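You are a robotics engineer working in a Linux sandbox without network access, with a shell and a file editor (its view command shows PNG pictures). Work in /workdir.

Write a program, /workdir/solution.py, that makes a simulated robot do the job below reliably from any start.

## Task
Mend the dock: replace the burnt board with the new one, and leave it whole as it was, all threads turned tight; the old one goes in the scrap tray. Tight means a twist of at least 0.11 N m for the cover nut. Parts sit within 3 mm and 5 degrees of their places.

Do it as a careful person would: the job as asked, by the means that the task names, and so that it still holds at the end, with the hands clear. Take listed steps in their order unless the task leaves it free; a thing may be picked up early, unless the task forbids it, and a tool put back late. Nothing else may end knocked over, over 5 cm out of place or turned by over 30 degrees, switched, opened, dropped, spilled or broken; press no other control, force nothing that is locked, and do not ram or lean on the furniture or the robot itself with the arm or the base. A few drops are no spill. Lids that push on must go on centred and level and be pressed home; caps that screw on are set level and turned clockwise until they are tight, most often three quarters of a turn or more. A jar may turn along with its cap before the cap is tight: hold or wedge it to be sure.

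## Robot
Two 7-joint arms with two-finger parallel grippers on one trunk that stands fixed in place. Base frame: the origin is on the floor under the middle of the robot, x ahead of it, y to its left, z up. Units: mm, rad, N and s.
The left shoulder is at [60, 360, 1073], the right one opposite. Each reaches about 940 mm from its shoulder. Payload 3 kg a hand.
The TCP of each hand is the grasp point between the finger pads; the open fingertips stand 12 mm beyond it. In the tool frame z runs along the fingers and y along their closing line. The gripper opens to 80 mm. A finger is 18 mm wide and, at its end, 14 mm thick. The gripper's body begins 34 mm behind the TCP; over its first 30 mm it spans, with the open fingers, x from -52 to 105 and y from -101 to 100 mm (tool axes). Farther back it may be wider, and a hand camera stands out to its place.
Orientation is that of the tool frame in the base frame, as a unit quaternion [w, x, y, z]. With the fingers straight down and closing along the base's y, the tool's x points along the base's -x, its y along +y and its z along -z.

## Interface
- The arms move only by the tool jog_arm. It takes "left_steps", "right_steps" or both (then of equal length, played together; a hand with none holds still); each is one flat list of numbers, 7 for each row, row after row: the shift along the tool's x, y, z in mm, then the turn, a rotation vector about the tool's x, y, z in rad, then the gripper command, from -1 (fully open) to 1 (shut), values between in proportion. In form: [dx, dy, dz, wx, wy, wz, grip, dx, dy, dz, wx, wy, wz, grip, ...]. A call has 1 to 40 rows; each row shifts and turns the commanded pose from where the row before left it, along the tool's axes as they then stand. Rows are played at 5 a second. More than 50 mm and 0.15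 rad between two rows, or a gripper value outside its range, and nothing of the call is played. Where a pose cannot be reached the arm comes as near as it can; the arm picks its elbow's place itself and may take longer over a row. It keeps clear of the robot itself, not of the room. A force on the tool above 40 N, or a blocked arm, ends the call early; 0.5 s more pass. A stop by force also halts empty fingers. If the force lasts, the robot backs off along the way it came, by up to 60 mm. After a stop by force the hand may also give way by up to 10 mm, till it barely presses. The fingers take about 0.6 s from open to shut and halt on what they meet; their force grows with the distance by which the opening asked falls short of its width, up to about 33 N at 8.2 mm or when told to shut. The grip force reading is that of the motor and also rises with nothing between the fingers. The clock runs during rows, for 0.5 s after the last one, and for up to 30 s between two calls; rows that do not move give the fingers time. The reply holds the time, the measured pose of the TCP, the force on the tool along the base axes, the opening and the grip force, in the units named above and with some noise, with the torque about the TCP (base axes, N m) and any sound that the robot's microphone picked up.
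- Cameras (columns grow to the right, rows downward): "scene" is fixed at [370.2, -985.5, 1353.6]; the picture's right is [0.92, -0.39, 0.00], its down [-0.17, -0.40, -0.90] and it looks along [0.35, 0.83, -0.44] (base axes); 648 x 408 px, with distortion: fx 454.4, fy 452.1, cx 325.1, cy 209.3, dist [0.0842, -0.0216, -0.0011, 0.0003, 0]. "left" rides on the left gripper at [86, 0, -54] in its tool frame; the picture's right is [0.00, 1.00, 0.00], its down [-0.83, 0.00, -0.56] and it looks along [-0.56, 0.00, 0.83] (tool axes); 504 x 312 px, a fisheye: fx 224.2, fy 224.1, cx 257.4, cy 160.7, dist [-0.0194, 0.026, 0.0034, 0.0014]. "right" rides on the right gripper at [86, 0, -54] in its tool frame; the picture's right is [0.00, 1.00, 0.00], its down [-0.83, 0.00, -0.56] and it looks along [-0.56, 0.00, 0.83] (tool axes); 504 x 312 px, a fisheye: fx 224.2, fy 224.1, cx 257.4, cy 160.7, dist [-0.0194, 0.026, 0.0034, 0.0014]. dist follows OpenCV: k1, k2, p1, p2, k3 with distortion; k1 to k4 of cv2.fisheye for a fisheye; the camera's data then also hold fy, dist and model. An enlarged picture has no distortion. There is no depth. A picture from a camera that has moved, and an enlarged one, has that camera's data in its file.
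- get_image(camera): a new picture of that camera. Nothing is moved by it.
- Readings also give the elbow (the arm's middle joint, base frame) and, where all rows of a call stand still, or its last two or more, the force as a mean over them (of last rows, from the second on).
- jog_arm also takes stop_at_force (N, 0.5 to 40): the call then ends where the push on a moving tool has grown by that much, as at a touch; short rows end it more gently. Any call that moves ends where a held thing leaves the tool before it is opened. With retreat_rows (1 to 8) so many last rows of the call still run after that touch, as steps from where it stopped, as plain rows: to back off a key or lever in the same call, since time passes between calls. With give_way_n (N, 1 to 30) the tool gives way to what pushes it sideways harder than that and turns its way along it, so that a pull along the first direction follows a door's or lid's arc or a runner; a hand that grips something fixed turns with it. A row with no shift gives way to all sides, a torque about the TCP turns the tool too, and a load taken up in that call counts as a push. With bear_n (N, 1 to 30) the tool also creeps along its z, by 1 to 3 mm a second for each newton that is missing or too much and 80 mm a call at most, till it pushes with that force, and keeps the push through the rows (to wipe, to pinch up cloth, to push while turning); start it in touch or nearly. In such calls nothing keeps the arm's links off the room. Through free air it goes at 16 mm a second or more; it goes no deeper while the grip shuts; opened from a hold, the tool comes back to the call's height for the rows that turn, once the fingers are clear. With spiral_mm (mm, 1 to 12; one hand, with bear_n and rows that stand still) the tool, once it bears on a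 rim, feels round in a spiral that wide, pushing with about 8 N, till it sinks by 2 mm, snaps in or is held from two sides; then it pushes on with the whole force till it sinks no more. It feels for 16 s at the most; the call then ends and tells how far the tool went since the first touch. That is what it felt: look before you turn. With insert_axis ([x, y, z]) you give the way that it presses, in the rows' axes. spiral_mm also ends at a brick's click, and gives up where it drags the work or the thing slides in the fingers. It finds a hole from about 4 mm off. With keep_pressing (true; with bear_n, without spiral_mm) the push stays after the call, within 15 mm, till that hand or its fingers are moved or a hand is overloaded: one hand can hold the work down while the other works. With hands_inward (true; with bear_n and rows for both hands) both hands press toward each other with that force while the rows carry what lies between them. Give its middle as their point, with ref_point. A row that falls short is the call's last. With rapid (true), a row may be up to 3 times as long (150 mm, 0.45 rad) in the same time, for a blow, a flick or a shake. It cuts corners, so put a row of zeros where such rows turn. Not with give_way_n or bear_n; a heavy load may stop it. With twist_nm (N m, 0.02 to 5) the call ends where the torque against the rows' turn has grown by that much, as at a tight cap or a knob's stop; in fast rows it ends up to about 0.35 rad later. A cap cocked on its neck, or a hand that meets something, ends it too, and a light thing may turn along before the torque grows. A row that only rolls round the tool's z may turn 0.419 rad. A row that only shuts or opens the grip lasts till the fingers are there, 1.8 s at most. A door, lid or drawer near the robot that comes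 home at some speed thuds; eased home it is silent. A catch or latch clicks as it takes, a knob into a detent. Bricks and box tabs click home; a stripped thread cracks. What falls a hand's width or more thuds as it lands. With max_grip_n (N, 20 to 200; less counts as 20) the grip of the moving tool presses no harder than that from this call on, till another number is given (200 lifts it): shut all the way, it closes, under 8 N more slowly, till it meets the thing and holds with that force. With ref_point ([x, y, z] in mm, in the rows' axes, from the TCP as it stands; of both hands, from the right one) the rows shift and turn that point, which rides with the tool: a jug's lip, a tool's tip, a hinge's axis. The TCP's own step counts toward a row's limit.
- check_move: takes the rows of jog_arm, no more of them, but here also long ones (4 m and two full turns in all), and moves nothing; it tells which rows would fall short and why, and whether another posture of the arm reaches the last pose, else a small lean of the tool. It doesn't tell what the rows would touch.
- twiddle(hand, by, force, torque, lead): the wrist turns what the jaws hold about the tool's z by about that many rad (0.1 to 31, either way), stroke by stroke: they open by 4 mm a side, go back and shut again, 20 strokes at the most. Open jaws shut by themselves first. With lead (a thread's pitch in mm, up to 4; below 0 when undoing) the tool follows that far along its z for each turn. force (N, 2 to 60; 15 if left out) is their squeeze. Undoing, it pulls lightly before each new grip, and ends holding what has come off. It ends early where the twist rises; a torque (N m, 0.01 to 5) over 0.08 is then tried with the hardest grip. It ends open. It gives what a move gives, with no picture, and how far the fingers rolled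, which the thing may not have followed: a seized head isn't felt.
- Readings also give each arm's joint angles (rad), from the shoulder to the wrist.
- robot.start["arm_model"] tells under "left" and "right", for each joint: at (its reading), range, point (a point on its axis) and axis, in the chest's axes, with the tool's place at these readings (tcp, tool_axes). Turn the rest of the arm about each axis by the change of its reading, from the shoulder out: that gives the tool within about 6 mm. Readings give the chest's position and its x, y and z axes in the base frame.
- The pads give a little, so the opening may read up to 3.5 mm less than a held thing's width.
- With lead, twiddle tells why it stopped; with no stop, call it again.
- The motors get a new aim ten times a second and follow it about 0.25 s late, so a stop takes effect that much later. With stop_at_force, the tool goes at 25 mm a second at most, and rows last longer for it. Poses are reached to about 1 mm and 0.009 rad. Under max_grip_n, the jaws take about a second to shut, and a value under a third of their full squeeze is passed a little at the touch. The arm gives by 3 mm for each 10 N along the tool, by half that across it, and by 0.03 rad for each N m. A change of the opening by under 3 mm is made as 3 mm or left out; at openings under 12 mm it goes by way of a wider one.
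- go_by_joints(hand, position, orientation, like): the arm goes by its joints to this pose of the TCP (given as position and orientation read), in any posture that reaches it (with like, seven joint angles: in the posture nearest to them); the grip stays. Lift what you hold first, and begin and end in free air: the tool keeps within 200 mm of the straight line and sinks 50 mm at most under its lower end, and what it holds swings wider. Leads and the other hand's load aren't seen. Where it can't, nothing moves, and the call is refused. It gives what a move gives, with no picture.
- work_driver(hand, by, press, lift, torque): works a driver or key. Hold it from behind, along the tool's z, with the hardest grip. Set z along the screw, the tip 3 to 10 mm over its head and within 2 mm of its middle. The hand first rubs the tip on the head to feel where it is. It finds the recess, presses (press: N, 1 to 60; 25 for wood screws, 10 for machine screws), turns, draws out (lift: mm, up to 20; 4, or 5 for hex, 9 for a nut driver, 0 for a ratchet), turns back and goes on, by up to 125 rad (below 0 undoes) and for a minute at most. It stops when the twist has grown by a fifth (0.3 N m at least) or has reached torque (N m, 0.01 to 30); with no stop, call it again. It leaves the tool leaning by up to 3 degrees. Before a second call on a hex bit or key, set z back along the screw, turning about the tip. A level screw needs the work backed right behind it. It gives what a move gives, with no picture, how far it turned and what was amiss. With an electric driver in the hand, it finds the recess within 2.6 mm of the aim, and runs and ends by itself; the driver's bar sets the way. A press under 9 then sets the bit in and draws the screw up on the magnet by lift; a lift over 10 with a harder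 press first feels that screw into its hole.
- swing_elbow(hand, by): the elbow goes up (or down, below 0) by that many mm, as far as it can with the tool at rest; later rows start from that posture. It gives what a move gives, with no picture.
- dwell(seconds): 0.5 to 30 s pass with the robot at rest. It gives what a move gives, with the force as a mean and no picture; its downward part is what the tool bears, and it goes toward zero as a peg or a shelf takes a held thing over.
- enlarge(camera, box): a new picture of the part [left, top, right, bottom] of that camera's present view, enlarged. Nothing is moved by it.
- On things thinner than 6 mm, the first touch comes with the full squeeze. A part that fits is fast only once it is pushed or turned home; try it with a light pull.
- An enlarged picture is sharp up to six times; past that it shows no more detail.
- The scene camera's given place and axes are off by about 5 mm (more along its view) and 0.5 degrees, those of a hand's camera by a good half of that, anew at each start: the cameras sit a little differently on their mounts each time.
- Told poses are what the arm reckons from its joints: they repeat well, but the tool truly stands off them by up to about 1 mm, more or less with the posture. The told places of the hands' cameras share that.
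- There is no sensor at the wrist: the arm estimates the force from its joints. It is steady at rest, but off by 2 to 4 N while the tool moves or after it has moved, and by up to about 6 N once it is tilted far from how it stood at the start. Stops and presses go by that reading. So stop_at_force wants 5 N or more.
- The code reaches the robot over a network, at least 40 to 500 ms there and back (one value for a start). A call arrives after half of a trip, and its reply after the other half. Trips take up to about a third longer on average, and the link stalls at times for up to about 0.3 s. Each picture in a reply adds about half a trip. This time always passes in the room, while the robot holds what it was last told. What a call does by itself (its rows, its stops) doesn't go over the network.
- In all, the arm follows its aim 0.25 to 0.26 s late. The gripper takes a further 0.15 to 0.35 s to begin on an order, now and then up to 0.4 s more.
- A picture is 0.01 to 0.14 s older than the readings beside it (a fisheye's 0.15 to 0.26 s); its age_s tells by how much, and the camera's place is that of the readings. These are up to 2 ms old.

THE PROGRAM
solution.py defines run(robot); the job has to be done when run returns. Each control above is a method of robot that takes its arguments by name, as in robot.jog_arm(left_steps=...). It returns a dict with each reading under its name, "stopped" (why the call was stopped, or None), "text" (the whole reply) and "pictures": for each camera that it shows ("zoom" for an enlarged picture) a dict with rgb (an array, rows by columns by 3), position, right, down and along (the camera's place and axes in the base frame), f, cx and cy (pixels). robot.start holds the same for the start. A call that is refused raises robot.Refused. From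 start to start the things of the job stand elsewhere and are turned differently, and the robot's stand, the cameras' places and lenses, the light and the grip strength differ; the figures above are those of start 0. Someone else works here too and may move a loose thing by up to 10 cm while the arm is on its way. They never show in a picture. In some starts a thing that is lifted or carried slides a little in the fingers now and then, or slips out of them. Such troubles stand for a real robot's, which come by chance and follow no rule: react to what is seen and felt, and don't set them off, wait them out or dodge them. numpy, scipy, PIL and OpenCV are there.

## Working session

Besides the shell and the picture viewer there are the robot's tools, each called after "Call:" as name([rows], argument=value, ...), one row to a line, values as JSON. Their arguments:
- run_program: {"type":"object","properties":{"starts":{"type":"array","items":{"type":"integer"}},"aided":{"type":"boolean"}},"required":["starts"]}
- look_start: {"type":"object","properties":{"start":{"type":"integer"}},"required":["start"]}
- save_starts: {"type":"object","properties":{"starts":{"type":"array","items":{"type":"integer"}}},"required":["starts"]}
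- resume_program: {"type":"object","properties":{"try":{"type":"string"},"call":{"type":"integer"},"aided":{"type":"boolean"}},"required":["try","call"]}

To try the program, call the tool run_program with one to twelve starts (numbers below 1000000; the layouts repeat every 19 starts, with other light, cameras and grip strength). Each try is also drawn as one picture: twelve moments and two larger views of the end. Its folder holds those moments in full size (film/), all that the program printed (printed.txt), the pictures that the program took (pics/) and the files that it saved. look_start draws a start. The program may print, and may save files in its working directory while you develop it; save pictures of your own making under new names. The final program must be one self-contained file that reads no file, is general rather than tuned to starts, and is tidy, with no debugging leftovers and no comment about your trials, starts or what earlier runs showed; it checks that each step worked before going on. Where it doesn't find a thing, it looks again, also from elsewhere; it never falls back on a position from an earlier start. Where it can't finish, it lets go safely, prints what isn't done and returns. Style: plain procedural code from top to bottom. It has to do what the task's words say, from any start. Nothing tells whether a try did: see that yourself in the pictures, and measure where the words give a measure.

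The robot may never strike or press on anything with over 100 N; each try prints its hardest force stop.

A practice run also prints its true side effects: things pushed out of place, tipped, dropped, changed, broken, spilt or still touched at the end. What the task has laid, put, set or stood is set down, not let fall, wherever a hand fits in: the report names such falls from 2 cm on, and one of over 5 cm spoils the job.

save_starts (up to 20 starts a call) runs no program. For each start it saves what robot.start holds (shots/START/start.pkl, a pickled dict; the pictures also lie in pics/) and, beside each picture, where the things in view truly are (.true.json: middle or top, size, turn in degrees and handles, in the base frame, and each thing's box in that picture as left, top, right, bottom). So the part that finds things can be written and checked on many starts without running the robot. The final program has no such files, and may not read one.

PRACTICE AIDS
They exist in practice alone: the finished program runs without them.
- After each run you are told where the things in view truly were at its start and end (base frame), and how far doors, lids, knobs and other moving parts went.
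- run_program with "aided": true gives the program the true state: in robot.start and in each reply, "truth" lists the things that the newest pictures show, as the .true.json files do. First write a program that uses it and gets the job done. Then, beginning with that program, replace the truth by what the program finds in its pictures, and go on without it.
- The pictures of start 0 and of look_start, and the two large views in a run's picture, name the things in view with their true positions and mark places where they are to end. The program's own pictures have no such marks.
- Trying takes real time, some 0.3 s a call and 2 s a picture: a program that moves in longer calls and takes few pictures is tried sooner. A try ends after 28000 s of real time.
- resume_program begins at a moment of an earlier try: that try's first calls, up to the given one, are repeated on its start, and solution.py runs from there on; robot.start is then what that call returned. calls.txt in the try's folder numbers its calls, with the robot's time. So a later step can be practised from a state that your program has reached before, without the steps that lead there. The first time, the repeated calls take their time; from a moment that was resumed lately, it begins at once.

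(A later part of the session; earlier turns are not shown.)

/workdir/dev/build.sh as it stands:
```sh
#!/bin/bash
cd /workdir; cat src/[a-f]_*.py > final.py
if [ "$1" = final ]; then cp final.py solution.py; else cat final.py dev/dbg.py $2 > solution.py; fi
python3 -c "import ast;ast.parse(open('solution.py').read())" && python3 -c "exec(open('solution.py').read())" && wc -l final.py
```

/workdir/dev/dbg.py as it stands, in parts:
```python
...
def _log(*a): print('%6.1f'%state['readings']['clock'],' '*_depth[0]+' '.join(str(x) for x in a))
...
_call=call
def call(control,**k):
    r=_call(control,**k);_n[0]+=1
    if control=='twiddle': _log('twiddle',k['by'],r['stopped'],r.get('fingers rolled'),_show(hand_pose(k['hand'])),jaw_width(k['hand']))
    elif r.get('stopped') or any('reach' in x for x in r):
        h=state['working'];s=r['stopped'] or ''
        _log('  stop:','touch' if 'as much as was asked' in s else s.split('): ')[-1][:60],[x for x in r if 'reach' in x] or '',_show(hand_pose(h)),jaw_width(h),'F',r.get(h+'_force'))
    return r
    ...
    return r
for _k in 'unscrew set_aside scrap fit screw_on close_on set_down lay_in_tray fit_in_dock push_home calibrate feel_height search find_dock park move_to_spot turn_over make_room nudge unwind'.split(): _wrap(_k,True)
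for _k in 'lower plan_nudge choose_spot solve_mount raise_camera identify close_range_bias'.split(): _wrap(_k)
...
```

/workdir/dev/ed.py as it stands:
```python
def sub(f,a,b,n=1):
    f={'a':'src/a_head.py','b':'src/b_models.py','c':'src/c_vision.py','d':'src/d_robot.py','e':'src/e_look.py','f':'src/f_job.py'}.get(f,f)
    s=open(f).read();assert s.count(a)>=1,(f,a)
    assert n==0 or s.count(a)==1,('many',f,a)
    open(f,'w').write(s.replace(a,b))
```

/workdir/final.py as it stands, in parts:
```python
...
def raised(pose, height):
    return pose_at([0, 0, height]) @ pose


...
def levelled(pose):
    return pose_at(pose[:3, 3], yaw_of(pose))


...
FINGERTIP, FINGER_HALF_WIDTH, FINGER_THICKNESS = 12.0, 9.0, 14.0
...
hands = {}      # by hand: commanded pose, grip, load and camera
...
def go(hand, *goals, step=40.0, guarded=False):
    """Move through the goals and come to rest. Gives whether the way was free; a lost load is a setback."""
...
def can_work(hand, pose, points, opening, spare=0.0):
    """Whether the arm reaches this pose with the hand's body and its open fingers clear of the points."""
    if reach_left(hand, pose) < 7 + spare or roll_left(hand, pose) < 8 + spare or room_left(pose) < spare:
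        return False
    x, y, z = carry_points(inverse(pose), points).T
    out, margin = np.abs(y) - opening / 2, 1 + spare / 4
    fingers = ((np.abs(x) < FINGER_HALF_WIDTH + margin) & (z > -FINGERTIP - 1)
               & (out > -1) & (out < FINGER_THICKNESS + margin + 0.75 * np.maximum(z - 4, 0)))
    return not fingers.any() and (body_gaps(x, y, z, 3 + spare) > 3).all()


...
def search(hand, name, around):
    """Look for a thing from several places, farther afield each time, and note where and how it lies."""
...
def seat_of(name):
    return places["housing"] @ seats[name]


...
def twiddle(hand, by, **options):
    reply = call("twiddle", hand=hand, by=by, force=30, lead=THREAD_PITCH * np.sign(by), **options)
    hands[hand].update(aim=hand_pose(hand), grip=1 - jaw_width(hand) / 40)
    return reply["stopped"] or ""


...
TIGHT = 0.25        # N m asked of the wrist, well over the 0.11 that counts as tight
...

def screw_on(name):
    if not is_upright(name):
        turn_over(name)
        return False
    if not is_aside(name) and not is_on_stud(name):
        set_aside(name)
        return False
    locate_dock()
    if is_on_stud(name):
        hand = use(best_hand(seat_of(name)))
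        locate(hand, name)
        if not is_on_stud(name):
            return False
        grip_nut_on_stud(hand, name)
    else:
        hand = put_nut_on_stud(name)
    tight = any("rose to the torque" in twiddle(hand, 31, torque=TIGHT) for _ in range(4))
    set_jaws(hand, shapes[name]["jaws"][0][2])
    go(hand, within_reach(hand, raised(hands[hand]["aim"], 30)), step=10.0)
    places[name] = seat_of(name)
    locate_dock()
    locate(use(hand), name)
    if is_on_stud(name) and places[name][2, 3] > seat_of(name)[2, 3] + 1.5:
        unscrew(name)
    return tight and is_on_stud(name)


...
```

Call:
run_program(starts=[17,20,23,22,24,29], aided=true)

```text
start 17: the program ran to its end; ended at 1677 s after 515 calls; force stops 0; side effects: none; picture: runs/027_start17/film.png
truly, at the start (base frame, mm): dock housing middle [670.0, 168.0, 881.0], turned -95.0 degrees; new board middle [723.0, 297.0, 871.0], turned 40.0 degrees; dock cover middle [670.0, 168.0, 904.0], turned -95.0 degrees; cover nut middle [674.0, 224.0, 902.0], turned -95.0 degrees; cover nut middle [665.0, 112.0, 902.0], turned -95.0 degrees; scrap tray top [673.0, 1.0, 862.0], turned -93.0 degrees; scrap tray middle [673.0, 1.0, 870.0], turned -93.0 degrees; foam pad middle [690.0, 329.0, 862.0], turned -93.0 degrees; repair mat middle [682.0, 169.0, 854.0], turned -93.0 degrees; dock leaflet middle [686.0, -315.0, 983.0], turned -95.0 degrees
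truly, at the end (base frame, mm): dock housing middle [667.0, 169.0, 881.0], turned -95.0 degrees; dock cover middle [667.0, 169.0, 904.0], turned -94.0 degrees; cover nut middle [672.0, 225.0, 902.0], turned -155.0 degrees; cover nut middle [663.0, 113.0, 902.0], turned 113.0 degrees; burnt board middle [677.0, -3.0, 870.0], turned -89.0 degrees; scrap tray top [674.0, 1.0, 862.0], turned -93.0 degrees; dock leaflet middle [686.0, -315.0, 983.0], turned -95.0 degrees
truly, parts that move: escape key switch slides from 0 (shut) to 0 (open) mm: -0 at the start, -0 to -0 on the way, -0 at the end; tilde key switch slides from 0 (shut) to 0 (open) mm: -0 at the start, -0 to -0 on the way, -0 at the end; rewind key switch slides from 0 (shut) to 0 (open) mm: -0 at the start, -0 to -0 on the way, -0 at the end; tab key switch slides from 0 (shut) to 0 (open) mm: -0 at the start, -0 to -0 on the way, -0 at the end; menu key switch slides from 0 (shut) to 0 (open) mm: -0 at the start, -0 to -0 on the way, -0 at the end; quote key switch slides from 0 (shut) to 0 (open) mm: -0 at the start, -0 to -0 on the way, -0 at the end; up key switch slides from 0 (shut) to 0 (open) mm: -0 at the start, -0 to -0 on the way, -0 at the end; quieter key switch slides from 0 (shut) to 0 (open) mm: -0 at the start, -0 to -0 on the way, -0 at the end
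DROP ('right nut', ('unscrew', 'right nut')) row 3 at 642.4 84.3 917.5 y70.2 t0.7 c78
Setback: the right nut slipped out of the fingers.
DROP ('new board', ('fit', 'new board')) row 1 at 713.8 279.3 908.0 y23.2 t7.3 c195
Setback: the new board slipped out of the fingers.
Setback: the cover lies otherwise than planned for.
DROP ('cover', ('fit', 'cover')) row 3 at 617.5 488.7 893.5 y-88.9 t0.0 c293
Setback: the cover slipped out of the fingers.
DROP ('left nut', ('screw_on', 'left nut')) row 6 at 665.4 250.8 925.5 y-0.2 t0.0 c347
Setback: the left nut slipped out of the fingers.
DROP ('right nut', ('screw_on', 'right nut')) row 21 at 657.9 302.0 890.9 y-92.4 t5.8 c410
Setback: the right nut slipped out of the fingers.
The dock is mended.
real 1846

start 20: the program ran to its end; ended at 1584 s after 434 calls; force stops 0; side effects: none; picture: runs/027_start20/film.png
truly, at the start (base frame, mm): dock housing middle [653.0, 141.0, 881.0], turned -95.0 degrees; new board middle [640.0, 359.0, 866.0], turned -21.0 degrees; dock cover middle [653.0, 141.0, 904.0], turned -95.0 degrees; cover nut middle [658.0, 196.0, 902.0], turned -95.0 degrees; cover nut middle [648.0, 85.0, 902.0], turned -95.0 degrees; scrap tray top [611.0, -26.0, 862.0], turned -152.0 degrees; scrap tray middle [611.0, -26.0, 870.0], turned -152.0 degrees; foam pad middle [633.0, 287.0, 862.0], turned -90.0 degrees; dock leaflet middle [629.0, -429.0, 983.0], turned -89.0 degrees; repair mat middle [634.0, 127.0, 854.0], turned -90.0 degrees; front panel middle [880.0, 17.0, 856.0], turned -86.0 degrees; needle file middle [781.0, 109.0, 855.0], turned -90.0 degrees
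truly, at the end (base frame, mm): dock housing middle [651.0, 141.0, 881.0], turned -95.0 degrees; dock cover middle [651.0, 142.0, 904.0], turned -96.0 degrees; cover nut middle [656.0, 197.0, 902.0], turned -146.0 degrees; cover nut middle [646.0, 86.0, 902.0], turned 31.0 degrees; burnt board middle [610.0, -26.0, 870.0], turned -104.0 degrees; scrap tray top [612.0, -26.0, 862.0], turned -152.0 degrees; dock leaflet middle [629.0, -429.0, 983.0], turned -89.0 degrees; foam pad middle [634.0, 287.0, 862.0], turned -90.0 degrees
truly, parts that move: tilde key switch slides from 0 (shut) to 0 (open) mm: -0 at the start, -0 to -0 on the way, -0 at the end; escape key switch slides from 0 (shut) to 0 (open) mm: -0 at the start, -0 to -0 on the way, -0 at the end; quote key switch slides from 0 (shut) to 0 (open) mm: -0 at the start, -0 to -0 on the way, -0 at the end; function key switch slides from 0 (shut) to 0 (open) mm: -0 at the start, -0 to -0 on the way, -0 at the end; tab key switch slides from 0 (shut) to 0 (open) mm: -0 at the start, -0 to -0 on the way, -0 at the end; rewind key switch slides from 0 (shut) to 0 (open) mm: -0 at the start, -0 to -0 on the way, -0 at the end; menu key switch slides from 0 (shut) to 0 (open) mm: -0 at the start, -0 to -0 on the way, -0 at the end; one key switch slides from 0 (shut) to 0 (open) mm: -0 at the start, -0 to -0 on the way, -0 at the end
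DROP ('left nut', ('unscrew', 'left nut')) row 3 at 626.1 179.2 935.1 y78.7 t0.5 c49
Setback: the left nut slipped out of the fingers.
DROP ('shield', ('fit', 'shield')) row 17 at 621.9 230.9 942.1 y-94.9 t0.1 c240
Setback: the shield slipped out of the fingers.
DROP ('cover', ('fit', 'cover')) row 19 at 676.9 239.4 936.0 y-95.1 t0.2 c301
Setback: the cover slipped out of the fingers.
Setback: the cover slipped out of the fingers.
The dock is mended.
real 1789

start 23: the program ran to its end; ended at 1547 s after 485 calls; force stops 0; side effects: none; picture: runs/027_start23/film.png
truly, at the start (base frame, mm): dock housing middle [794.0, 198.0, 881.0], turned -90.0 degrees; new board middle [867.0, 351.0, 866.0], turned -77.0 degrees; dock cover middle [794.0, 198.0, 904.0], turned -90.0 degrees; cover nut middle [793.0, 254.0, 902.0], turned -90.0 degrees; cover nut middle [794.0, 142.0, 902.0], turned -90.0 degrees; scrap tray top [768.0, 50.0, 862.0], turned -175.0 degrees; dock leaflet middle [771.0, -380.0, 983.0], turned -91.0 degrees; foam pad middle [791.0, 332.0, 862.0], turned -94.0 degrees; scrap tray middle [768.0, 50.0, 870.0], turned -175.0 degrees; repair mat middle [781.0, 173.0, 854.0], turned -94.0 degrees
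truly, at the end (base frame, mm): dock housing middle [794.0, 199.0, 881.0], turned -89.0 degrees; dock cover middle [794.0, 199.0, 904.0], turned -90.0 degrees; cover nut middle [793.0, 255.0, 902.0], turned -51.0 degrees; cover nut middle [795.0, 143.0, 902.0], turned -69.0 degrees; burnt board middle [760.0, 50.0, 870.0], turned -91.0 degrees; scrap tray top [768.0, 50.0, 862.0], turned -175.0 degrees; dock leaflet middle [771.0, -380.0, 983.0], turned -91.0 degrees
truly, parts that move: escape key switch slides from 0 (shut) to 0 (open) mm: -0 at the start, -0 to -0 on the way, -0 at the end; tilde key switch slides from 0 (shut) to 0 (open) mm: -0 at the start, -0 to -0 on the way, -0 at the end; tab key switch slides from 0 (shut) to 0 (open) mm: -0 at the start, -0 to -0 on the way, -0 at the end; rewind key switch slides from 0 (shut) to 0 (open) mm: -0 at the start, -0 to -0 on the way, -0 at the end; quote key switch slides from 0 (shut) to 0 (open) mm: -0 at the start, -0 to -0 on the way, -0 at the end; menu key switch slides from 0 (shut) to 0 (open) mm: -0 at the start, -0 to -0 on the way, -0 at the end; up key switch slides from 0 (shut) to 0 (open) mm: -0 at the start, -0 to -0 on the way, -0 at the end; down key switch slides from 0 (shut) to 0 (open) mm: -0 at the start, -0 to -0 on the way, -0 at the end
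DROP ('left nut', ('unscrew', 'left nut')) row 6 at 742.8 204.2 935.1 y42.9 t0.4 c48
Setback: the left nut slipped out of the fingers.
DROP ('burnt board', ('scrap', 'burnt board')) row 18 at 760.3 51.6 912.0 y-90.3 t0.2 c184
Setback: the burnt board slipped out of the fingers.
Setback: the new board slipped out of the fingers.
DROP ('shield', ('fit', 'shield')) row 8 at 739.7 350.9 900.4 y-90.0 t0.5 c261
Setback: the shield slipped out of the fingers.
DROP ('right nut', ('screw_on', 'right nut')) row 11 at 802.4 143.2 925.4 y-0.1 t0.2 c381
Setback: the right nut slipped out of the fingers.
The dock is mended.
real 1831

start 22: the program ran to its end; ended at 2127 s after 742 calls; force stops 0; side effects: none; picture: runs/027_start22/film.png
truly, at the start (base frame, mm): dock housing middle [744.0, 137.0, 881.0], turned -85.0 degrees; new board middle [788.0, 355.0, 866.0], turned 14.0 degrees; dock cover middle [744.0, 137.0, 904.0], turned -85.0 degrees; cover nut middle [739.0, 193.0, 902.0], turned -85.0 degrees; cover nut middle [749.0, 81.0, 902.0], turned -85.0 degrees; scrap tray top [746.0, -9.0, 862.0], turned 179.0 degrees; foam pad middle [723.0, 290.0, 862.0], turned -88.0 degrees; scrap tray middle [746.0, -9.0, 870.0], turned 179.0 degrees; dock leaflet middle [721.0, -356.0, 983.0], turned -89.0 degrees; repair mat middle [728.0, 130.0, 854.0], turned -88.0 degrees
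truly, at the end (base frame, mm): dock housing middle [743.0, 137.0, 881.0], turned -85.0 degrees; dock cover middle [743.0, 137.0, 904.0], turned -85.0 degrees; cover nut middle [738.0, 192.0, 902.0], turned -109.0 degrees; cover nut middle [748.0, 81.0, 902.0], turned 21.0 degrees; burnt board middle [733.0, -8.0, 870.0], turned -89.0 degrees; scrap tray top [746.0, -9.0, 862.0], turned 179.0 degrees; dock leaflet middle [721.0, -356.0, 983.0], turned -89.0 degrees
truly, parts that move: function key switch slides from 0 (shut) to 0 (open) mm: -0 at the start, -0 to -0 on the way, -0 at the end; quote key switch slides from 0 (shut) to 0 (open) mm: -0 at the start, -0 to -0 on the way, -0 at the end; tilde key switch slides from 0 (shut) to 0 (open) mm: -0 at the start, -0 to -0 on the way, -0 at the end; shift key switch slides from 0 (shut) to 0 (open) mm: -0 at the start, -0 to -0 on the way, -0 at the end; tab key switch slides from 0 (shut) to 0 (open) mm: -0 at the start, -0 to -0 on the way, -0 at the end; escape key switch slides from 0 (shut) to 0 (open) mm: -0 at the start, -0 to -0 on the way, -0 at the end; a key switch slides from 0 (shut) to 0 (open) mm: -0 at the start, -0 to -0 on the way, -0 at the end; menu key switch slides from 0 (shut) to 0 (open) mm: -0 at the start, -0 to -0 on the way, -0 at the end
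ROP ('cover', ('set_aside', 'cover')) row 19 at 710.1 351.9 896.2 y-84.6 t0.4 c108
Setback: the cover slipped out of the fingers.
DROP ('shield', ('set_aside', 'shield')) row 9 at 698.7 207.7 940.6 y-29.1 t0.6 c155
Setback: the shield slipped out of the fingers.
Setback: the shield lies otherwise than planned for.
DROP ('burnt board', ('scrap', 'burnt board')) row 7 at 737.3 61.8 932.4 y-87.1 t0.2 c216
Setback: the burnt board slipped out of the fingers.
Setback: the burnt board had to be nudged free.
Setback: the burnt board had to be nudged free.
Setback: the burnt board had to be nudged free.
Setback: the burnt board had to be nudged free.
DROP ('shield', ('fit', 'shield')) row 6 at 795.1 353.4 899.9 y-84.1 t0.2 c380
Setback: the shield slipped out of the fingers.
DROP ('cover', ('fit', 'cover')) row 29 at 739.1 166.0 933.6 y-84.8 t0.5 c445
Setback: the cover slipped out of the fingers.
DROP ('left nut', ('screw_on', 'left nut')) row 35 at 744.7 501.3 883.5 y89.9 t2.8 c514
Setback: the left nut slipped out of the fingers.
DROP ('right nut', ('screw_on', 'right nut')) row 13 at 756.8 82.4 925.0 y-0.1 t0.4 c629
Setback: the right nut slipped out of the fingers.
The dock is mended.
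real 2384

start 24: the program ran to its end; ended at 1834 s after 551 calls; force stops 1, the hardest at 40 N; side effects: none; picture: runs/027_start24/film.png
truly, at the start (base frame, mm): dock housing middle [612.0, 59.0, 881.0], turned -96.0 degrees; new board middle [630.0, 251.0, 872.0], turned -40.0 degrees; dock cover middle [612.0, 59.0, 904.0], turned -96.0 degrees; cover nut middle [618.0, 115.0, 902.0], turned -96.0 degrees; cover nut middle [607.0, 4.0, 902.0], turned -96.0 degrees; scrap tray top [594.0, -91.0, 862.0], turned 90.0 degrees; scrap tray middle [594.0, -91.0, 870.0], turned 90.0 degrees; repair mat middle [614.0, 41.0, 854.0], turned -91.0 degrees; front panel middle [880.0, -83.0, 856.0], turned -86.0 degrees; foam pad middle [616.0, 201.0, 862.0], turned -91.0 degrees; needle file middle [781.0, 9.0, 855.0], turned -90.0 degrees; dock leaflet middle [616.0, -490.0, 983.0], turned -91.0 degrees; keyboard circuit board middle [846.0, 23.0, 857.0], turned -88.0 degrees; antistatic zip bag middle [919.0, -84.0, 857.0], turned -86.0 degrees; soldering mat middle [916.0, -83.0, 853.0], turned -90.0 degrees; printed spacer block middle [820.0, 250.0, 857.0], turned -85.0 degrees
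truly, at the end (base frame, mm): dock housing middle [610.0, 60.0, 881.0], turned -96.0 degrees; dock cover middle [609.0, 60.0, 904.0], turned -96.0 degrees; cover nut middle [616.0, 116.0, 902.0], turned -157.0 degrees; cover nut middle [604.0, 5.0, 902.0], turned 55.0 degrees; burnt board middle [599.0, -95.0, 870.0], turned -97.0 degrees; scrap tray top [594.0, -91.0, 862.0], turned 90.0 degrees; dock leaflet middle [616.0, -490.0, 983.0], turned -91.0 degrees
truly, parts that move: escape key switch slides from 0 (shut) to 0 (open) mm: -0 at the start, -0 to -0 on the way, -0 at the end; tilde key switch slides from 0 (shut) to 0 (open) mm: -0 at the start, -0 to -0 on the way, -0 at the end; tab key switch slides from 0 (shut) to 0 (open) mm: -0 at the start, -0 to -0 on the way, -0 at the end; quote key switch slides from 0 (shut) to 0 (open) mm: -0 at the start, -0 to -0 on the way, -0 at the end; menu key switch slides from 0 (shut) to 0 (open) mm: -0 at the start, -0 to -0 on the way, -0 at the end; one key switch slides from 0 (shut) to 0 (open) mm: -0 at the start, -0 to -0 on the way, -0 at the end; rewind key switch slides from 0 (shut) to 0 (open) mm: -0 at the start, -0 to -0 on the way, -0 at the end; up key switch slides from 0 (shut) to 0 (open) mm: -0 at the start, -0 to -0 on the way, -0 at the end
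DROP ('right nut', ('unscrew', 'right nut')) row 15 at 713.6 101.5 883.4 y17.8 t0.6 c76
Setback: the right nut slipped out of the fingers.
DROP ('cover', ('fit', 'cover')) row 15 at 636.9 200.9 935.1 y-95.3 t0.4 c249
Setback: the cover slipped out of the fingers.
DROP ('left nut', ('screw_on', 'left nut')) row 2 at 590.8 172.5 901.1 y-0.2 t0.2 c307
Setback: the left nut slipped out of the fingers.
Setback: the fingers met something on their way down to the left nut.
Setback: the fingers met something on their way down to the left nut.
Setback: the fingers met something on their way down to the left nut.
DROP ('right nut', ('screw_on', 'right nut')) row 3 at 676.5 69.4 917.2 y179.9 t0.1 c469
Setback: the right nut slipped out of the fingers.
The dock is mended.
real 2063

start 29: the program ran to its end; ended at 1848 s after 568 calls; force stops 0; side effects: none; picture: runs/027_start29/film.png
truly, at the start (base frame, mm): dock housing middle [628.0, 68.0, 881.0], turned -89.0 degrees; new board middle [665.0, 186.0, 870.0], turned 14.0 degrees; dock cover middle [628.0, 68.0, 904.0], turned -89.0 degrees; cover nut middle [627.0, 124.0, 902.0], turned -89.0 degrees; cover nut middle [629.0, 12.0, 902.0], turned -89.0 degrees; scrap tray top [605.0, -102.0, 862.0], turned -154.0 degrees; scrap tray middle [605.0, -102.0, 870.0], turned -154.0 degrees; foam pad middle [622.0, 199.0, 862.0], turned -86.0 degrees; repair mat middle [635.0, 39.0, 854.0], turned -86.0 degrees; printed spacer block middle [820.0, 250.0, 857.0], turned -85.0 degrees; front panel middle [880.0, -83.0, 856.0], turned -86.0 degrees; dock leaflet middle [637.0, -497.0, 983.0], turned -94.0 degrees; needle file middle [781.0, 9.0, 855.0], turned -90.0 degrees; cover glass middle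 [820.0, 410.0, 851.0], turned -94.0 degrees; keyboard circuit board middle [846.0, 23.0, 857.0], turned -88.0 degrees; antistatic zip bag middle [919.0, -83.0, 857.0], turned -86.0 degrees
truly, at the end (base frame, mm): dock housing middle [626.0, 69.0, 881.0], turned -88.0 degrees; dock cover middle [626.0, 70.0, 904.0], turned -88.0 degrees; cover nut middle [624.0, 125.0, 902.0], turned -7.0 degrees; cover nut middle [628.0, 13.0, 902.0], turned -158.0 degrees; burnt board middle [597.0, -105.0, 870.0], turned -98.0 degrees; scrap tray top [605.0, -102.0, 862.0], turned -154.0 degrees; dock leaflet middle [637.0, -497.0, 983.0], turned -94.0 degrees
truly, parts that move: escape key switch slides from 0 (shut) to 0 (open) mm: -0 at the start, -0 to -0 on the way, -0 at the end; tilde key switch slides from 0 (shut) to 0 (open) mm: -0 at the start, -0 to -0 on the way, -0 at the end; rewind key switch slides from 0 (shut) to 0 (open) mm: -0 at the start, -0 to -0 on the way, -0 at the end; tab key switch slides from 0 (shut) to 0 (open) mm: -0 at the start, -0 to -0 on the way, -0 at the end; quote key switch slides from 0 (shut) to 0 (open) mm: -0 at the start, -0 to -0 on the way, -0 at the end; menu key switch slides from 0 (shut) to 0 (open) mm: -0 at the start, -0 to -0 on the way, -0 at the end; one key switch slides from 0 (shut) to 0 (open) mm: -0 at the start, -0 to -0 on the way, -0 at the end; up key switch slides from 0 (shut) to 0 (open) mm: -0 at the start, -0 to -0 on the way, -0 at the end
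DROP ('left nut', ('unscrew', 'left nut')) row 9 at 593.4 180.4 888.1 y41.9 t0.0 c52
Setback: the left nut slipped out of the fingers.
DROP ('right nut', ('unscrew', 'right nut')) row 4 at 611.8 83.0 935.5 y49.3 t0.5 c84
Setback: the right nut slipped out of the fingers.
Setback: the right nut lies otherwise than planned for.
DROP ('shield', ('set_aside', 'shield')) row 24 at 716.5 300.5 899.6 y-88.7 t0.3 c195
Setback: the shield slipped out of the fingers.
DROP ('shield', ('fit', 'shield')) row 13 at 658.9 142.9 937.6 y-89.4 t2.7 c290
Setback: the shield slipped out of the fingers.
DROP ('left nut', ('screw_on', 'left nut')) row 14 at 669.2 242.6 890.1 y-0.1 t0.2 c403
Setback: the left nut slipped out of the fingers.
DROP ('right nut', ('screw_on', 'right nut')) row 30 at 623.9 405.9 884.3 y87.2 t5.7 c467
Setback: the right nut slipped out of the fingers.
The dock is mended.
real 2048
```

```bash
cd /workdir; awk '/DROP \(.burnt/{f=1} /> fit new board/{f=0} f' runs/027_start22/log.txt | grep -v "identify.*(0\.[0-4]" | cut -c1-175 | head -90
```

```text
DROP ('burnt board', ('scrap', 'burnt board')) row 7 at 737.3 61.8 932.4 y-87.1 t0.2 c216
 787.1   TRUTH [{'centre': [730.0, 97.0, 894.0], 'yaw': -107.0, 'tilt': 45}]
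Setback: the burnt board slipped out of the fingers.
 790.3 > search left burnt board [737.45  58.91 858.91] c219 q3=-0.04
 795.9  identify v69 burnt board [755.45  88.91 870.91] [855.91 870.91 894.91] -> (0.57, burnt board#1, [774.2 98.7 842.1 y6.8 t32.7])
 810.7  identify v73 burnt board [737.45  60.91 870.91] [855.91 870.91 894.91] -> (0.87, burnt board, [733.1 92.6 889.9 y-87.3 t44.9])
 810.7 > scrap burnt board c230 q3=0.03
 810.7  > make_room burnt board c230 q3=0.03
 810.7   > nudge burnt board c230 q3=0.03
 810.7    plan_nudge left burnt board -> ([722.0 57.0 919.8 y75.0 t0.0], [731.8 93.7 919.8 y75.0 t0.0])
 825.3    lower left [722.0 57.0 919.8 y75.0 t0.0] -> 0.53
Setback: the burnt board had to be nudged free.
 831.0 > search left burnt board [733.09  92.61 889.91] c236 q3=-0.43
 836.4  identify v75 burnt board [753.09  96.61 870.91] [855.91 870.91 894.91] -> (0.64, burnt board#1, [742.3 97.0 875.8 y-179.4 t27.8])
 836.4  identify v76 burnt board [733.09  80.61 894.91] [855.91 870.91 894.91] -> (0.65, burnt board#1, [744.7 96.8 873.1 y0.8 t27.4])
 859.7  identify v83 burnt board [739.09  48.61 855.91] [855.91 870.91 894.91] -> (0.85, burnt board, [733.8 95.5 886.1 y-84.2 t45.5])
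 859.7 > scrap burnt board c253 q3=0.00
 859.7  > make_room burnt board c253 q3=0.00
 859.7   > nudge burnt board c253 q3=0.00
 859.7    plan_nudge left burnt board -> ([727.7 56.2 914.0 y-90.0 t0.0], [727.7 84.2 914.0 y-90.0 t0.0])
 873.4    lower left [727.7 56.2 914.0 y-90.0 t0.0] -> 0.39
Setback: the burnt board had to be nudged free.
 878.5 > search left burnt board [733.83  95.54 886.14] c259 q3=0.01
 884.5  identify v85 burnt board [761.83 127.54 855.91] [855.91 870.91 894.91] -> (0.60, burnt board#1, [730.4 105.9 889.2 y-1.0 t30.1])
 884.5  identify v86 burnt board [753.83 103.54 870.91] [855.91 870.91 894.91] -> (0.61, burnt board#1, [732.0 105.9 887.5 y-0.9 t29.8])
 884.5  identify v87 burnt board [731.83  85.54 894.91] [855.91 870.91 894.91] -> (0.60, burnt board#1, [737.0 105.2 881.0 y-1.1 t29.2])
 884.5  identify v88 burnt board [729.83 121.54 894.91] [855.91 870.91 894.91] -> (0.62, burnt board#1, [729.9 105.9 890.0 y-1.3 t30.2])
 895.8  identify v89+90 burnt board [729.85 105.93 890.03] [850.91 858.91 866.91 874.91 885.91 897.91] -> (0.63, burnt board, [735.4 105.1 884.2 y-85.9 t49.5])
 895.8 > scrap burnt board c270 q3=0.05
 895.8  > make_room burnt board c270 q3=0.05
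 895.8   > nudge burnt board c270 q3=0.05
 895.8    plan_nudge left burnt board -> ([745.8 57.6 909.7 y-150.0 t0.0], [736.8 73.1 909.7 y-150.0 t0.0])
 907.5    lower left [745.8 57.6 909.7 y-150.0 t0.0] -> 0.25
Setback: the burnt board had to be nudged free.
 912.0 > search left burnt board [735.39 105.1  884.24] c276 q3=0.22
 950.8  identify v102 burnt board [745.39 119.1  855.91] [855.91 870.91 894.91] -> (0.64, burnt board, [736.2 110.8 882.0 y-85.8 t47.2])
 950.8  identify v103 burnt board [741.39  71.1  855.91] [855.91 870.91 894.91] -> (0.65, burnt board, [736.1 110.5 881.6 y-85.7 t47.1])
 950.8  identify v104 burnt board [743.39 145.1  894.91] [855.91 870.91 894.91] -> (0.80, burnt board, [736.2 111.0 882.0 y-85.8 t47.1])
 950.8 > scrap burnt board c299 q3=0.11
 950.8  > make_room burnt board c299 q3=0.11
 950.8   > nudge burnt board c299 q3=0.11
 950.8    plan_nudge left burnt board -> ([768.5 95.1 906.5 y-120.0 t0.0], [752.9 104.1 906.5 y-120.0 t0.0])
 965.8    lower left [768.5 95.1 906.5 y-120.0 t0.0] -> -0.10
Setback: the burnt board had to be nudged free.
 970.4 > search left burnt board [736.16 110.95 882.01] c305 q3=0.21
 976.9  identify v106 burnt board [762.16  92.95 855.91] [855.91 870.91 894.91] -> (0.70, burnt board, [740.8 113.9 877.2 y-105.2 t31.4])
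 976.9  identify v107 burnt board [730.16  94.95 894.91] [855.91 870.91 894.91] -> (0.60, burnt board, [741.9 114.6 875.9 y-101.4 t27.0])
 976.9  identify v108 burnt board [744.16 116.95 870.91] [855.91 870.91 894.91] -> (0.80, burnt board, [740.7 114.0 877.5 y-105.2 t31.5])
 976.9 > scrap burnt board c311 q3=-0.10
 988.7  choose_spot burnt board 1 ways -> ({left turn0 op31 odd2.5 tilt22}, [665.4 245.8 858.9 y-0.0 t0.0])
 993.9    fit v111 burnt board 738.3 114.5 880.2 y-105.6 t32.2 s0.89
 993.9  > close_on burnt board {left turn0 op31 odd2.5 tilt26} [665.4 245.8 858.9 y-0.0 t0.0] False c317 q3=0.08
1004.4   lower left [741.5 125.9 894.6 y-105.6 t26.2] -> 0.11
1007.5  > lay_in_tray burnt board {left turn0 op31 odd2.5 tilt22} c324 q3=0.28
1012.0     fit v112 tray 746.7 -7.6 859.0 y-1.3 t0.0 s0.62
1012.0   > set_down left [733.6 -8.5 863.2 y-89.1 t0.0] c326 q3=0.02
1018.8       stop: touch  734.2 -6.5 880.8 y-89.2 t5.8 19.1 F [-1.1, 0.9, -0.1]
1018.8    lower left [733.5 -5.7 881.8 y-89.1 t5.8] -> -0.99
1025.2    fit v113 burnt board 733.2 -7.2 862.8 y-89.3 t0.3 s0.86
1025.2 scrap -> True
```

```bash
cd /workdir && awk '/DROP \(.left nut/{f=1} /push_home/{f=0} f' runs/027_start24/log.txt | grep -v "identify.*(0\.[0-4]" | cut -c1-175 | head -100; grep -n "stop:" runs/027_start24/log.txt | grep -v touch | cut -c1-200
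```

```text
DROP ('left nut', ('screw_on', 'left nut')) row 2 at 590.8 172.5 901.1 y-0.2 t0.2 c307
 982.0  TRUTH [{'centre': [582.0, 186.0, 863.0], 'yaw': -112.0, 'tilt': 0}, {'centre': [702.0, 91.0, 863.0], 'yaw': 94.0, 'tilt': 0}]
Setback: the left nut slipped out of the fingers.
 985.3 > search left left nut [590.83 172.47 858.91] c310 q3=0.08
 990.5  identify v89 left nut [582.83 186.47 855.91] [855.91 870.91 894.91] -> (0.89, left nut, [585.8 186.2 853.8 y-0.0 t0.0])
1000.9  identify v90+91 left nut [585.75 186.17 853.79] [850.91 858.91 866.91 874.91 885.91 897.91] -> (0.90, left nut, [582.1 186.2 857.9 y-0.0 t0.0])
1000.9 > screw_on left nut c318 q3=0.26
1007.2    fit v92 cover 612.4 58.9 892.9 y-95.4 t0.3 s0.98
1014.9    fit v93+94 stud 617.6 115.3 896.9 y-95.3 t0.0 s0.92
1022.7    fit v95+96 left nut 582.1 186.3 858.2 y-0.0 t0.0 s0.88
1022.7  > close_on left nut {left turn247.5 op30 odd0.0 tilt0} [582.1 186.3 858.2 y-0.0 t0.0] True c328 q3=0.29
1032.4      stop: touch  582.4 186.3 878.0 y-112.6 t0.2 29.5 F [-1.2, 1.0, -0.1]
1032.4   lower left [582.1 186.3 871.7 y-112.5 t0.0] -> 6.28
Setback: the fingers met something on their way down to the left nut.
1033.9 > screw_on left nut c334 q3=0.29
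1037.4    fit v97 cover 612.6 58.8 893.0 y-95.4 t0.3 s0.97
1048.3    fit v98+99 stud 617.7 115.4 897.0 y-95.3 t0.0 s0.93
1058.8    fit v100+101 left nut 582.0 186.5 858.3 y-0.0 t0.0 s0.81
1058.8  > close_on left nut {left turn315.0 op30 odd0.0 tilt0} [582.0 186.5 858.3 y-0.0 t0.0] True c344 q3=0.12
1067.0      stop: touch  582.1 186.8 877.8 y-44.8 t0.5 29.5 F [-0.9, 0.1, 0.0]
1067.0   lower left [582.0 186.5 871.8 y-45.0 t0.0] -> 6.05
Setback: the fingers met something on their way down to the left nut.
1068.5 > screw_on left nut c349 q3=0.12
1072.0    fit v102 cover 612.3 58.7 892.7 y-95.4 t0.4 s0.97
1072.0  > move_to_spot left nut 16 ways c351 q3=0.28
1089.0   choose_spot left nut 16 ways None  (0, 0) -> ({left turn0.0 op30 odd4.0 tilt6}, [540.5 119.6 858.2 y-0.0 t0.0])
1098.6     fit v105+106 left nut 581.8 186.2 858.4 y0.0 t0.0 s0.88
1098.6   > close_on left nut {left turn0.0 op30 odd4.0 tilt6} [540.5 119.6 858.2 y-0.0 t0.0] False c360 q3=-0.12
1108.9    lower left [579.8 186.9 877.8 y0.0 t6.0] -> -0.13
1112.2   > set_down left [540.5 119.6 858.2 y-0.0 t0.0] c367 q3=-0.13
1120.2       stop: touch  538.7 119.9 877.3 y-0.2 t0.1 15.8 F [-0.3, -0.2, 0.3]
1120.2    lower left [538.4 119.6 877.9 y-0.0 t0.0] -> -0.58
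1131.2     fit v107+108 left nut 540.1 119.5 858.4 y-0.2 t0.0 s0.95
1142.3    fit v109+110 stud 617.7 115.3 896.8 y-95.3 t0.0 s0.95
1153.0    fit v111+112 left nut 540.4 119.1 857.9 y-0.2 t0.0 s0.86
1153.0  > close_on left nut {left turn315.0 op30 odd0.0 tilt0} [540.4 119.1 857.9 y-0.2 t0.0] True c385 q3=-0.02
1162.1      stop: touch  539.9 119.7 874.8 y-45.3 t0.1 29.9 F [-0.9, 0.0, -0.7]
1163.3      stop: touch  540.1 119.9 875.1 y-45.3 t0.2 29.9 F [-0.4, -0.2, 0.0]
1163.3   lower left [540.4 119.1 871.4 y-45.2 t0.0] -> 3.73
Setback: the fingers met something on their way down to the left nut.
1165.0 > screw_on left nut c391 q3=-0.07
1168.1    fit v113 cover 612.6 58.7 893.1 y-95.6 t0.4 s0.96
1168.1  > move_to_spot left nut 40 ways c393 q3=0.04
1182.6   choose_spot left nut 40 ways None  (0, 0) -> ({left turn0.0 op30 odd3.0 tilt0}, [666.8 197.5 858.6 y-0.0 t0.0])
1192.3     fit v116+117 left nut 540.3 119.3 858.2 y-0.2 t0.0 s0.94
1192.3   > close_on left nut {left turn0.0 op30 odd3.0 tilt0} [666.8 197.5 858.6 y-0.0 t0.0] False c402 q3=-0.33
1202.0    lower left [540.3 119.3 877.7 y-0.2 t0.0] -> -0.00
1205.0   > set_down left [666.8 197.5 858.6 y-0.0 t0.0] c409 q3=-0.30
1214.5       stop: touch  666.7 197.6 877.8 y0.2 t0.2 15.8 F [-1.3, 0.2, -0.2]
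1214.5    lower left [666.8 197.5 878.1 y-0.0 t0.0] -> -0.32
1225.6     fit v118+119 left nut 666.7 197.9 858.6 y0.2 t0.0 s0.86
1234.8    fit v120+121 stud 618.1 115.1 896.8 y-95.5 t0.0 s0.94
1244.0    fit v122+123 left nut 666.5 197.7 858.4 y0.2 t0.0 s0.91
1244.0  > close_on left nut {left turn0.0 op30 odd0.0 tilt0} [666.5 197.7 858.4 y0.2 t0.0] True c427 q3=-0.33
1252.5   lower left [666.5 197.7 871.9 y0.2 t0.0] -> 0.29
1252.5      fit v124 left nut 666.5 197.7 858.7 y0.2 t0.0 s0.93
1252.5   close_range_bias left left nut -> [0.0 0.0 0.2 y-0.0 t0.0]
1260.0    fit v125 left nut 626.2 115.1 911.9 y0.2 t0.3 s0.88
1260.0  hold -0.0 -0.1 13.6 y0.0 t0.0 change [ 0.02  0.05  0.2  -0.01  0.01  0.  ]
1260.0    fit v126 stud 618.1 115.2 896.8 y-95.5 t0.0 s0.68
```

```bash
cd /workdir && grep -n "twiddle" runs/027_start24/log.txt | cut -c1-190; ls runs/027_start24; grep -n -i "force\b.*40\|above 40\|stopped" runs/027_start24/calls.txt | grep -v -i "as much as was asked" | head -5 | cut -c1-250; grep -c . runs/027_start24/calls.txt; head -3 runs/027_start24/calls.txt | cut -c1-200; grep -n "stop:" runs/027_start24/log.txt | cut -c1-150
```

```text
29: 151.1  twiddle -31 None -14.486 617.1 116.0 914.1 y104.2 t0.5 28.4
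30: 222.9  twiddle -31 None -15.359 616.6 115.9 916.1 y84.2 t0.4 28.1
31: 266.5  twiddle -31 it has come off its thread and is still held -9.425 616.4 116.5 923.6 y84.3 t0.6 16.2
44: 393.8  twiddle -31 None -17.453 606.7 3.2 914.5 y94.8 t1.1 28.4
45: 466.1  twiddle -31 None -15.708 606.6 4.3 919.0 y95.7 t1.4 28.1
46: 510.0  twiddle -31 it has come off its thread and is still held -9.425 606.3 4.8 925.6 y95.9 t1.4 15.8
251:1327.9  twiddle 31 None 19.548 617.1 115.1 912.2 y140.0 t0.3 26.3
252:1387.7  twiddle 31 None 16.232 615.5 115.8 909.8 y109.8 t0.5 26.3
253:1407.1  twiddle 31 the force on the tool passed its limit at 40 N (the readings are from after the stop); the commanded pose is now the measured one 3.142 615.2 115.7 909.1 y-157.7 t0.2 
254:1453.3  twiddle 31 the twist at the wrist rose to the torque asked for 6.178 615.5 117.3 909.9 y-90.3 t0.3 28.4
300:1715.0  twiddle 31 None 20.071 604.7 5.5 911.5 y109.2 t0.2 28.1
301:1775.1  twiddle 31 None 15.708 603.5 5.6 909.1 y109.0 t1.0 26.3
302:1799.9  twiddle 31 the twist at the wrist rose to the torque asked for 2.723 603.1 4.7 909.4 y163.4 t1.3 26.3
calls.txt
film
film.png
log.txt
meta.pkl
pics
printed.txt
solution.py
551
1 4.5 s jog_arm
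2 7.0 s jog_arm
3 7.2 s get_image
15:  42.8     stop: touch  613.0 59.3 909.0 y-95.8 t0.1 69.8 F [-0.8, 0.8, 0.3]
16:  44.4     stop: touch  613.1 59.3 909.0 y-95.8 t0.1 69.8 F [-0.9, 1.0, 0.2]
33: 274.3      stop: touch  570.5 202.8 876.7 y-0.1 t0.2 15.8 F [-0.6, -0.5, 0.3]
34: 275.8      stop: touch  570.4 202.8 876.7 y-0.1 t0.2 15.8 F [-0.8, -0.5, 0.4]
66: 581.6       stop: touch  661.2 372.2 869.0 y-95.4 t0.4 52.6 F [-1.1, 0.8, -0.6]
78: 636.9       stop: touch  552.7 353.3 875.4 y-95.2 t0.5 51.5 F [-1.1, -1.2, -0.1]
94: 698.8       stop: touch  600.0 -92.0 879.4 y-97.0 t0.4 19.4 F [-1.4, 0.0, -0.7]
139: 819.6       stop: touch  612.2 59.8 891.9 y-95.3 t0.4 51.5 F [-1.1, 0.3, -1.5]
199:1032.4      stop: touch  582.4 186.3 878.0 y-112.6 t0.2 29.5 F [-1.2, 1.0, -0.1]
207:1067.0      stop: touch  582.1 186.8 877.8 y-44.8 t0.5 29.5 F [-0.9, 0.1, 0.0]
218:1120.2       stop: touch  538.7 119.9 877.3 y-0.2 t0.1 15.8 F [-0.3, -0.2, 0.3]
224:1162.1      stop: touch  539.9 119.7 874.8 y-45.3 t0.1 29.9 F [-0.9, 0.0, -0.7]
225:1163.3      stop: touch  540.1 119.9 875.1 y-45.3 t0.2 29.9 F [-0.4, -0.2, 0.0]
236:1214.5       stop: touch  666.7 197.6 877.8 y0.2 t0.2 15.8 F [-1.3, 0.2, -0.2]
284:1592.4       stop: touch  738.9 127.5 863.3 y-0.1 t3.0 17.3 F [-1.0, -0.8, -0.8]
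298:1652.0      stop: touch  606.5 5.8 914.9 y-0.1 t0.5 17.3 F [-0.3, -0.2, 0.2]
```

```bash
cd /workdir && cat > /tmp/t3.py <<'EOF'
import re,glob,numpy as np
R=[]
for f in sorted(glob.glob('runs/0[12]*/log.txt')):
    if int(f[5:8])<18: continue
    tot=0;zs=[];cov=None
    for l in open(f):
        g=re.search(r'fit v\d+ cover \S+ \S+ (\S+)',l)
        if g and float(g[1])>885: cov=float(g[1])
        g=re.search(r'twiddle 31 (.*?) (-?[\d.]+) ([\d.]+) (-?[\d.]+) ([\d.]+) y\S+ t(\S+)',l)
        if g:
            tot+=float(g[2]);zs.append(float(g[5]))
            if 'rose' in g[1]: R.append((f[5:-8],tot,zs[-1]-cov-16,min(zs)-cov-16,len(zs),float(g[6])));tot=0;zs=[]
a=np.array([r[1:] for r in R]);print(len(a))
for i,n in enumerate(['rolled','tip gap end','tip gap min','calls','tilt']): print(n,np.percentile(a[:,i],[0,5,25,50,75,95,100]).round(1))
print([ (r[0],round(r[1],1),round(r[2],1)) for r in R if r[1]<37 or r[2]<0.4])
EOF
python3 /tmp/t3.py
```

```text
71
rolled [37.5 37.7 38.  38.2 38.4 38.6 45.1]
tip gap end [-0.7 -0.1  0.8  1.5  3.   5.1  6.9]
tip gap min [-0.7 -0.1  0.7  1.5  3.   4.8  5.9]
calls [3. 3. 3. 3. 3. 3. 4.]
tilt [0.  0.2 0.3 0.6 0.8 1.2 6.5]
[('019_start11', 38.8, -0.1), ('020_start28', 38.1, -0.7), ('020_start28', 38.2, -0.2), ('023_start18', 38.4, 0.4), ('026_start21', 38.2, 0.3), ('026_start21', 38.4, 0.4), ('026_start26', 38.5, 0.0), ('027_start22', 37.7, -0.2), ('027_start22', 38.0, 0.0)]
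```

```bash
cd /workdir && cat > /tmp/e8.py <<'EOF'
exec(open('dev/ed.py').read())
sub('d', '''    fingers = ((np.abs(x) < FINGER_HALF_WIDTH + margin) & (z > -FINGERTIP - 1)
''', '''    fingers = ((np.abs(x) < FINGER_HALF_WIDTH + margin + 3 * (z > 4)) & (z > -FINGERTIP - 1)
''')
sub('f', '''def screw_on(name):
''', '''def turn_tight(hand, name):
    """Turn the nut till the twist rises with the fingertips clear of the cover, where they could rub. Gives whether it did."""
    touch = seat_of(name)[2, 3] + FINGERTIP
    for _ in range(6):
        reason = twiddle(hand, 31, torque=TIGHT)
        pose = levelled(hands[hand]["aim"])
        if "rose to the torque" in reason and pose[2, 3] > touch + 1.0:
            return True
        go(hand, raised(pose, max(0.0, touch + 4.5 - pose[2, 3])), step=2.0)
    return False


def screw_on(name):
''')
sub('f', '''    tight = any("rose to the torque" in twiddle(hand, 31, torque=TIGHT) for _ in range(4))
''', '''    tight = turn_tight(hand, name)
''')
EOF
python3 /tmp/e8.py; sed -i "s/make_room nudge unwind'/make_room nudge turn_tight unwind'/" dev/dbg.py; python3 - <<'EOF'
s=open('/workdir/dev/dbg.py').read()
if 'SOUND' not in s:
    s=s.replace("    r=_call(control,**k);_n[0]+=1\n","    r=_call(control,**k);_n[0]+=1\n    for x in r:\n        if 'sound' in x or 'heard' in x: _log('SOUND',x,r[x])\n")
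open('/workdir/dev/dbg.py','w').write(s)
EOF
dev/build.sh; awk 'length>125' final.py | wc -l; awk '{print length}' final.py | sort -n | tail -3
```

```text
1883 final.py
3
127
127
127
```

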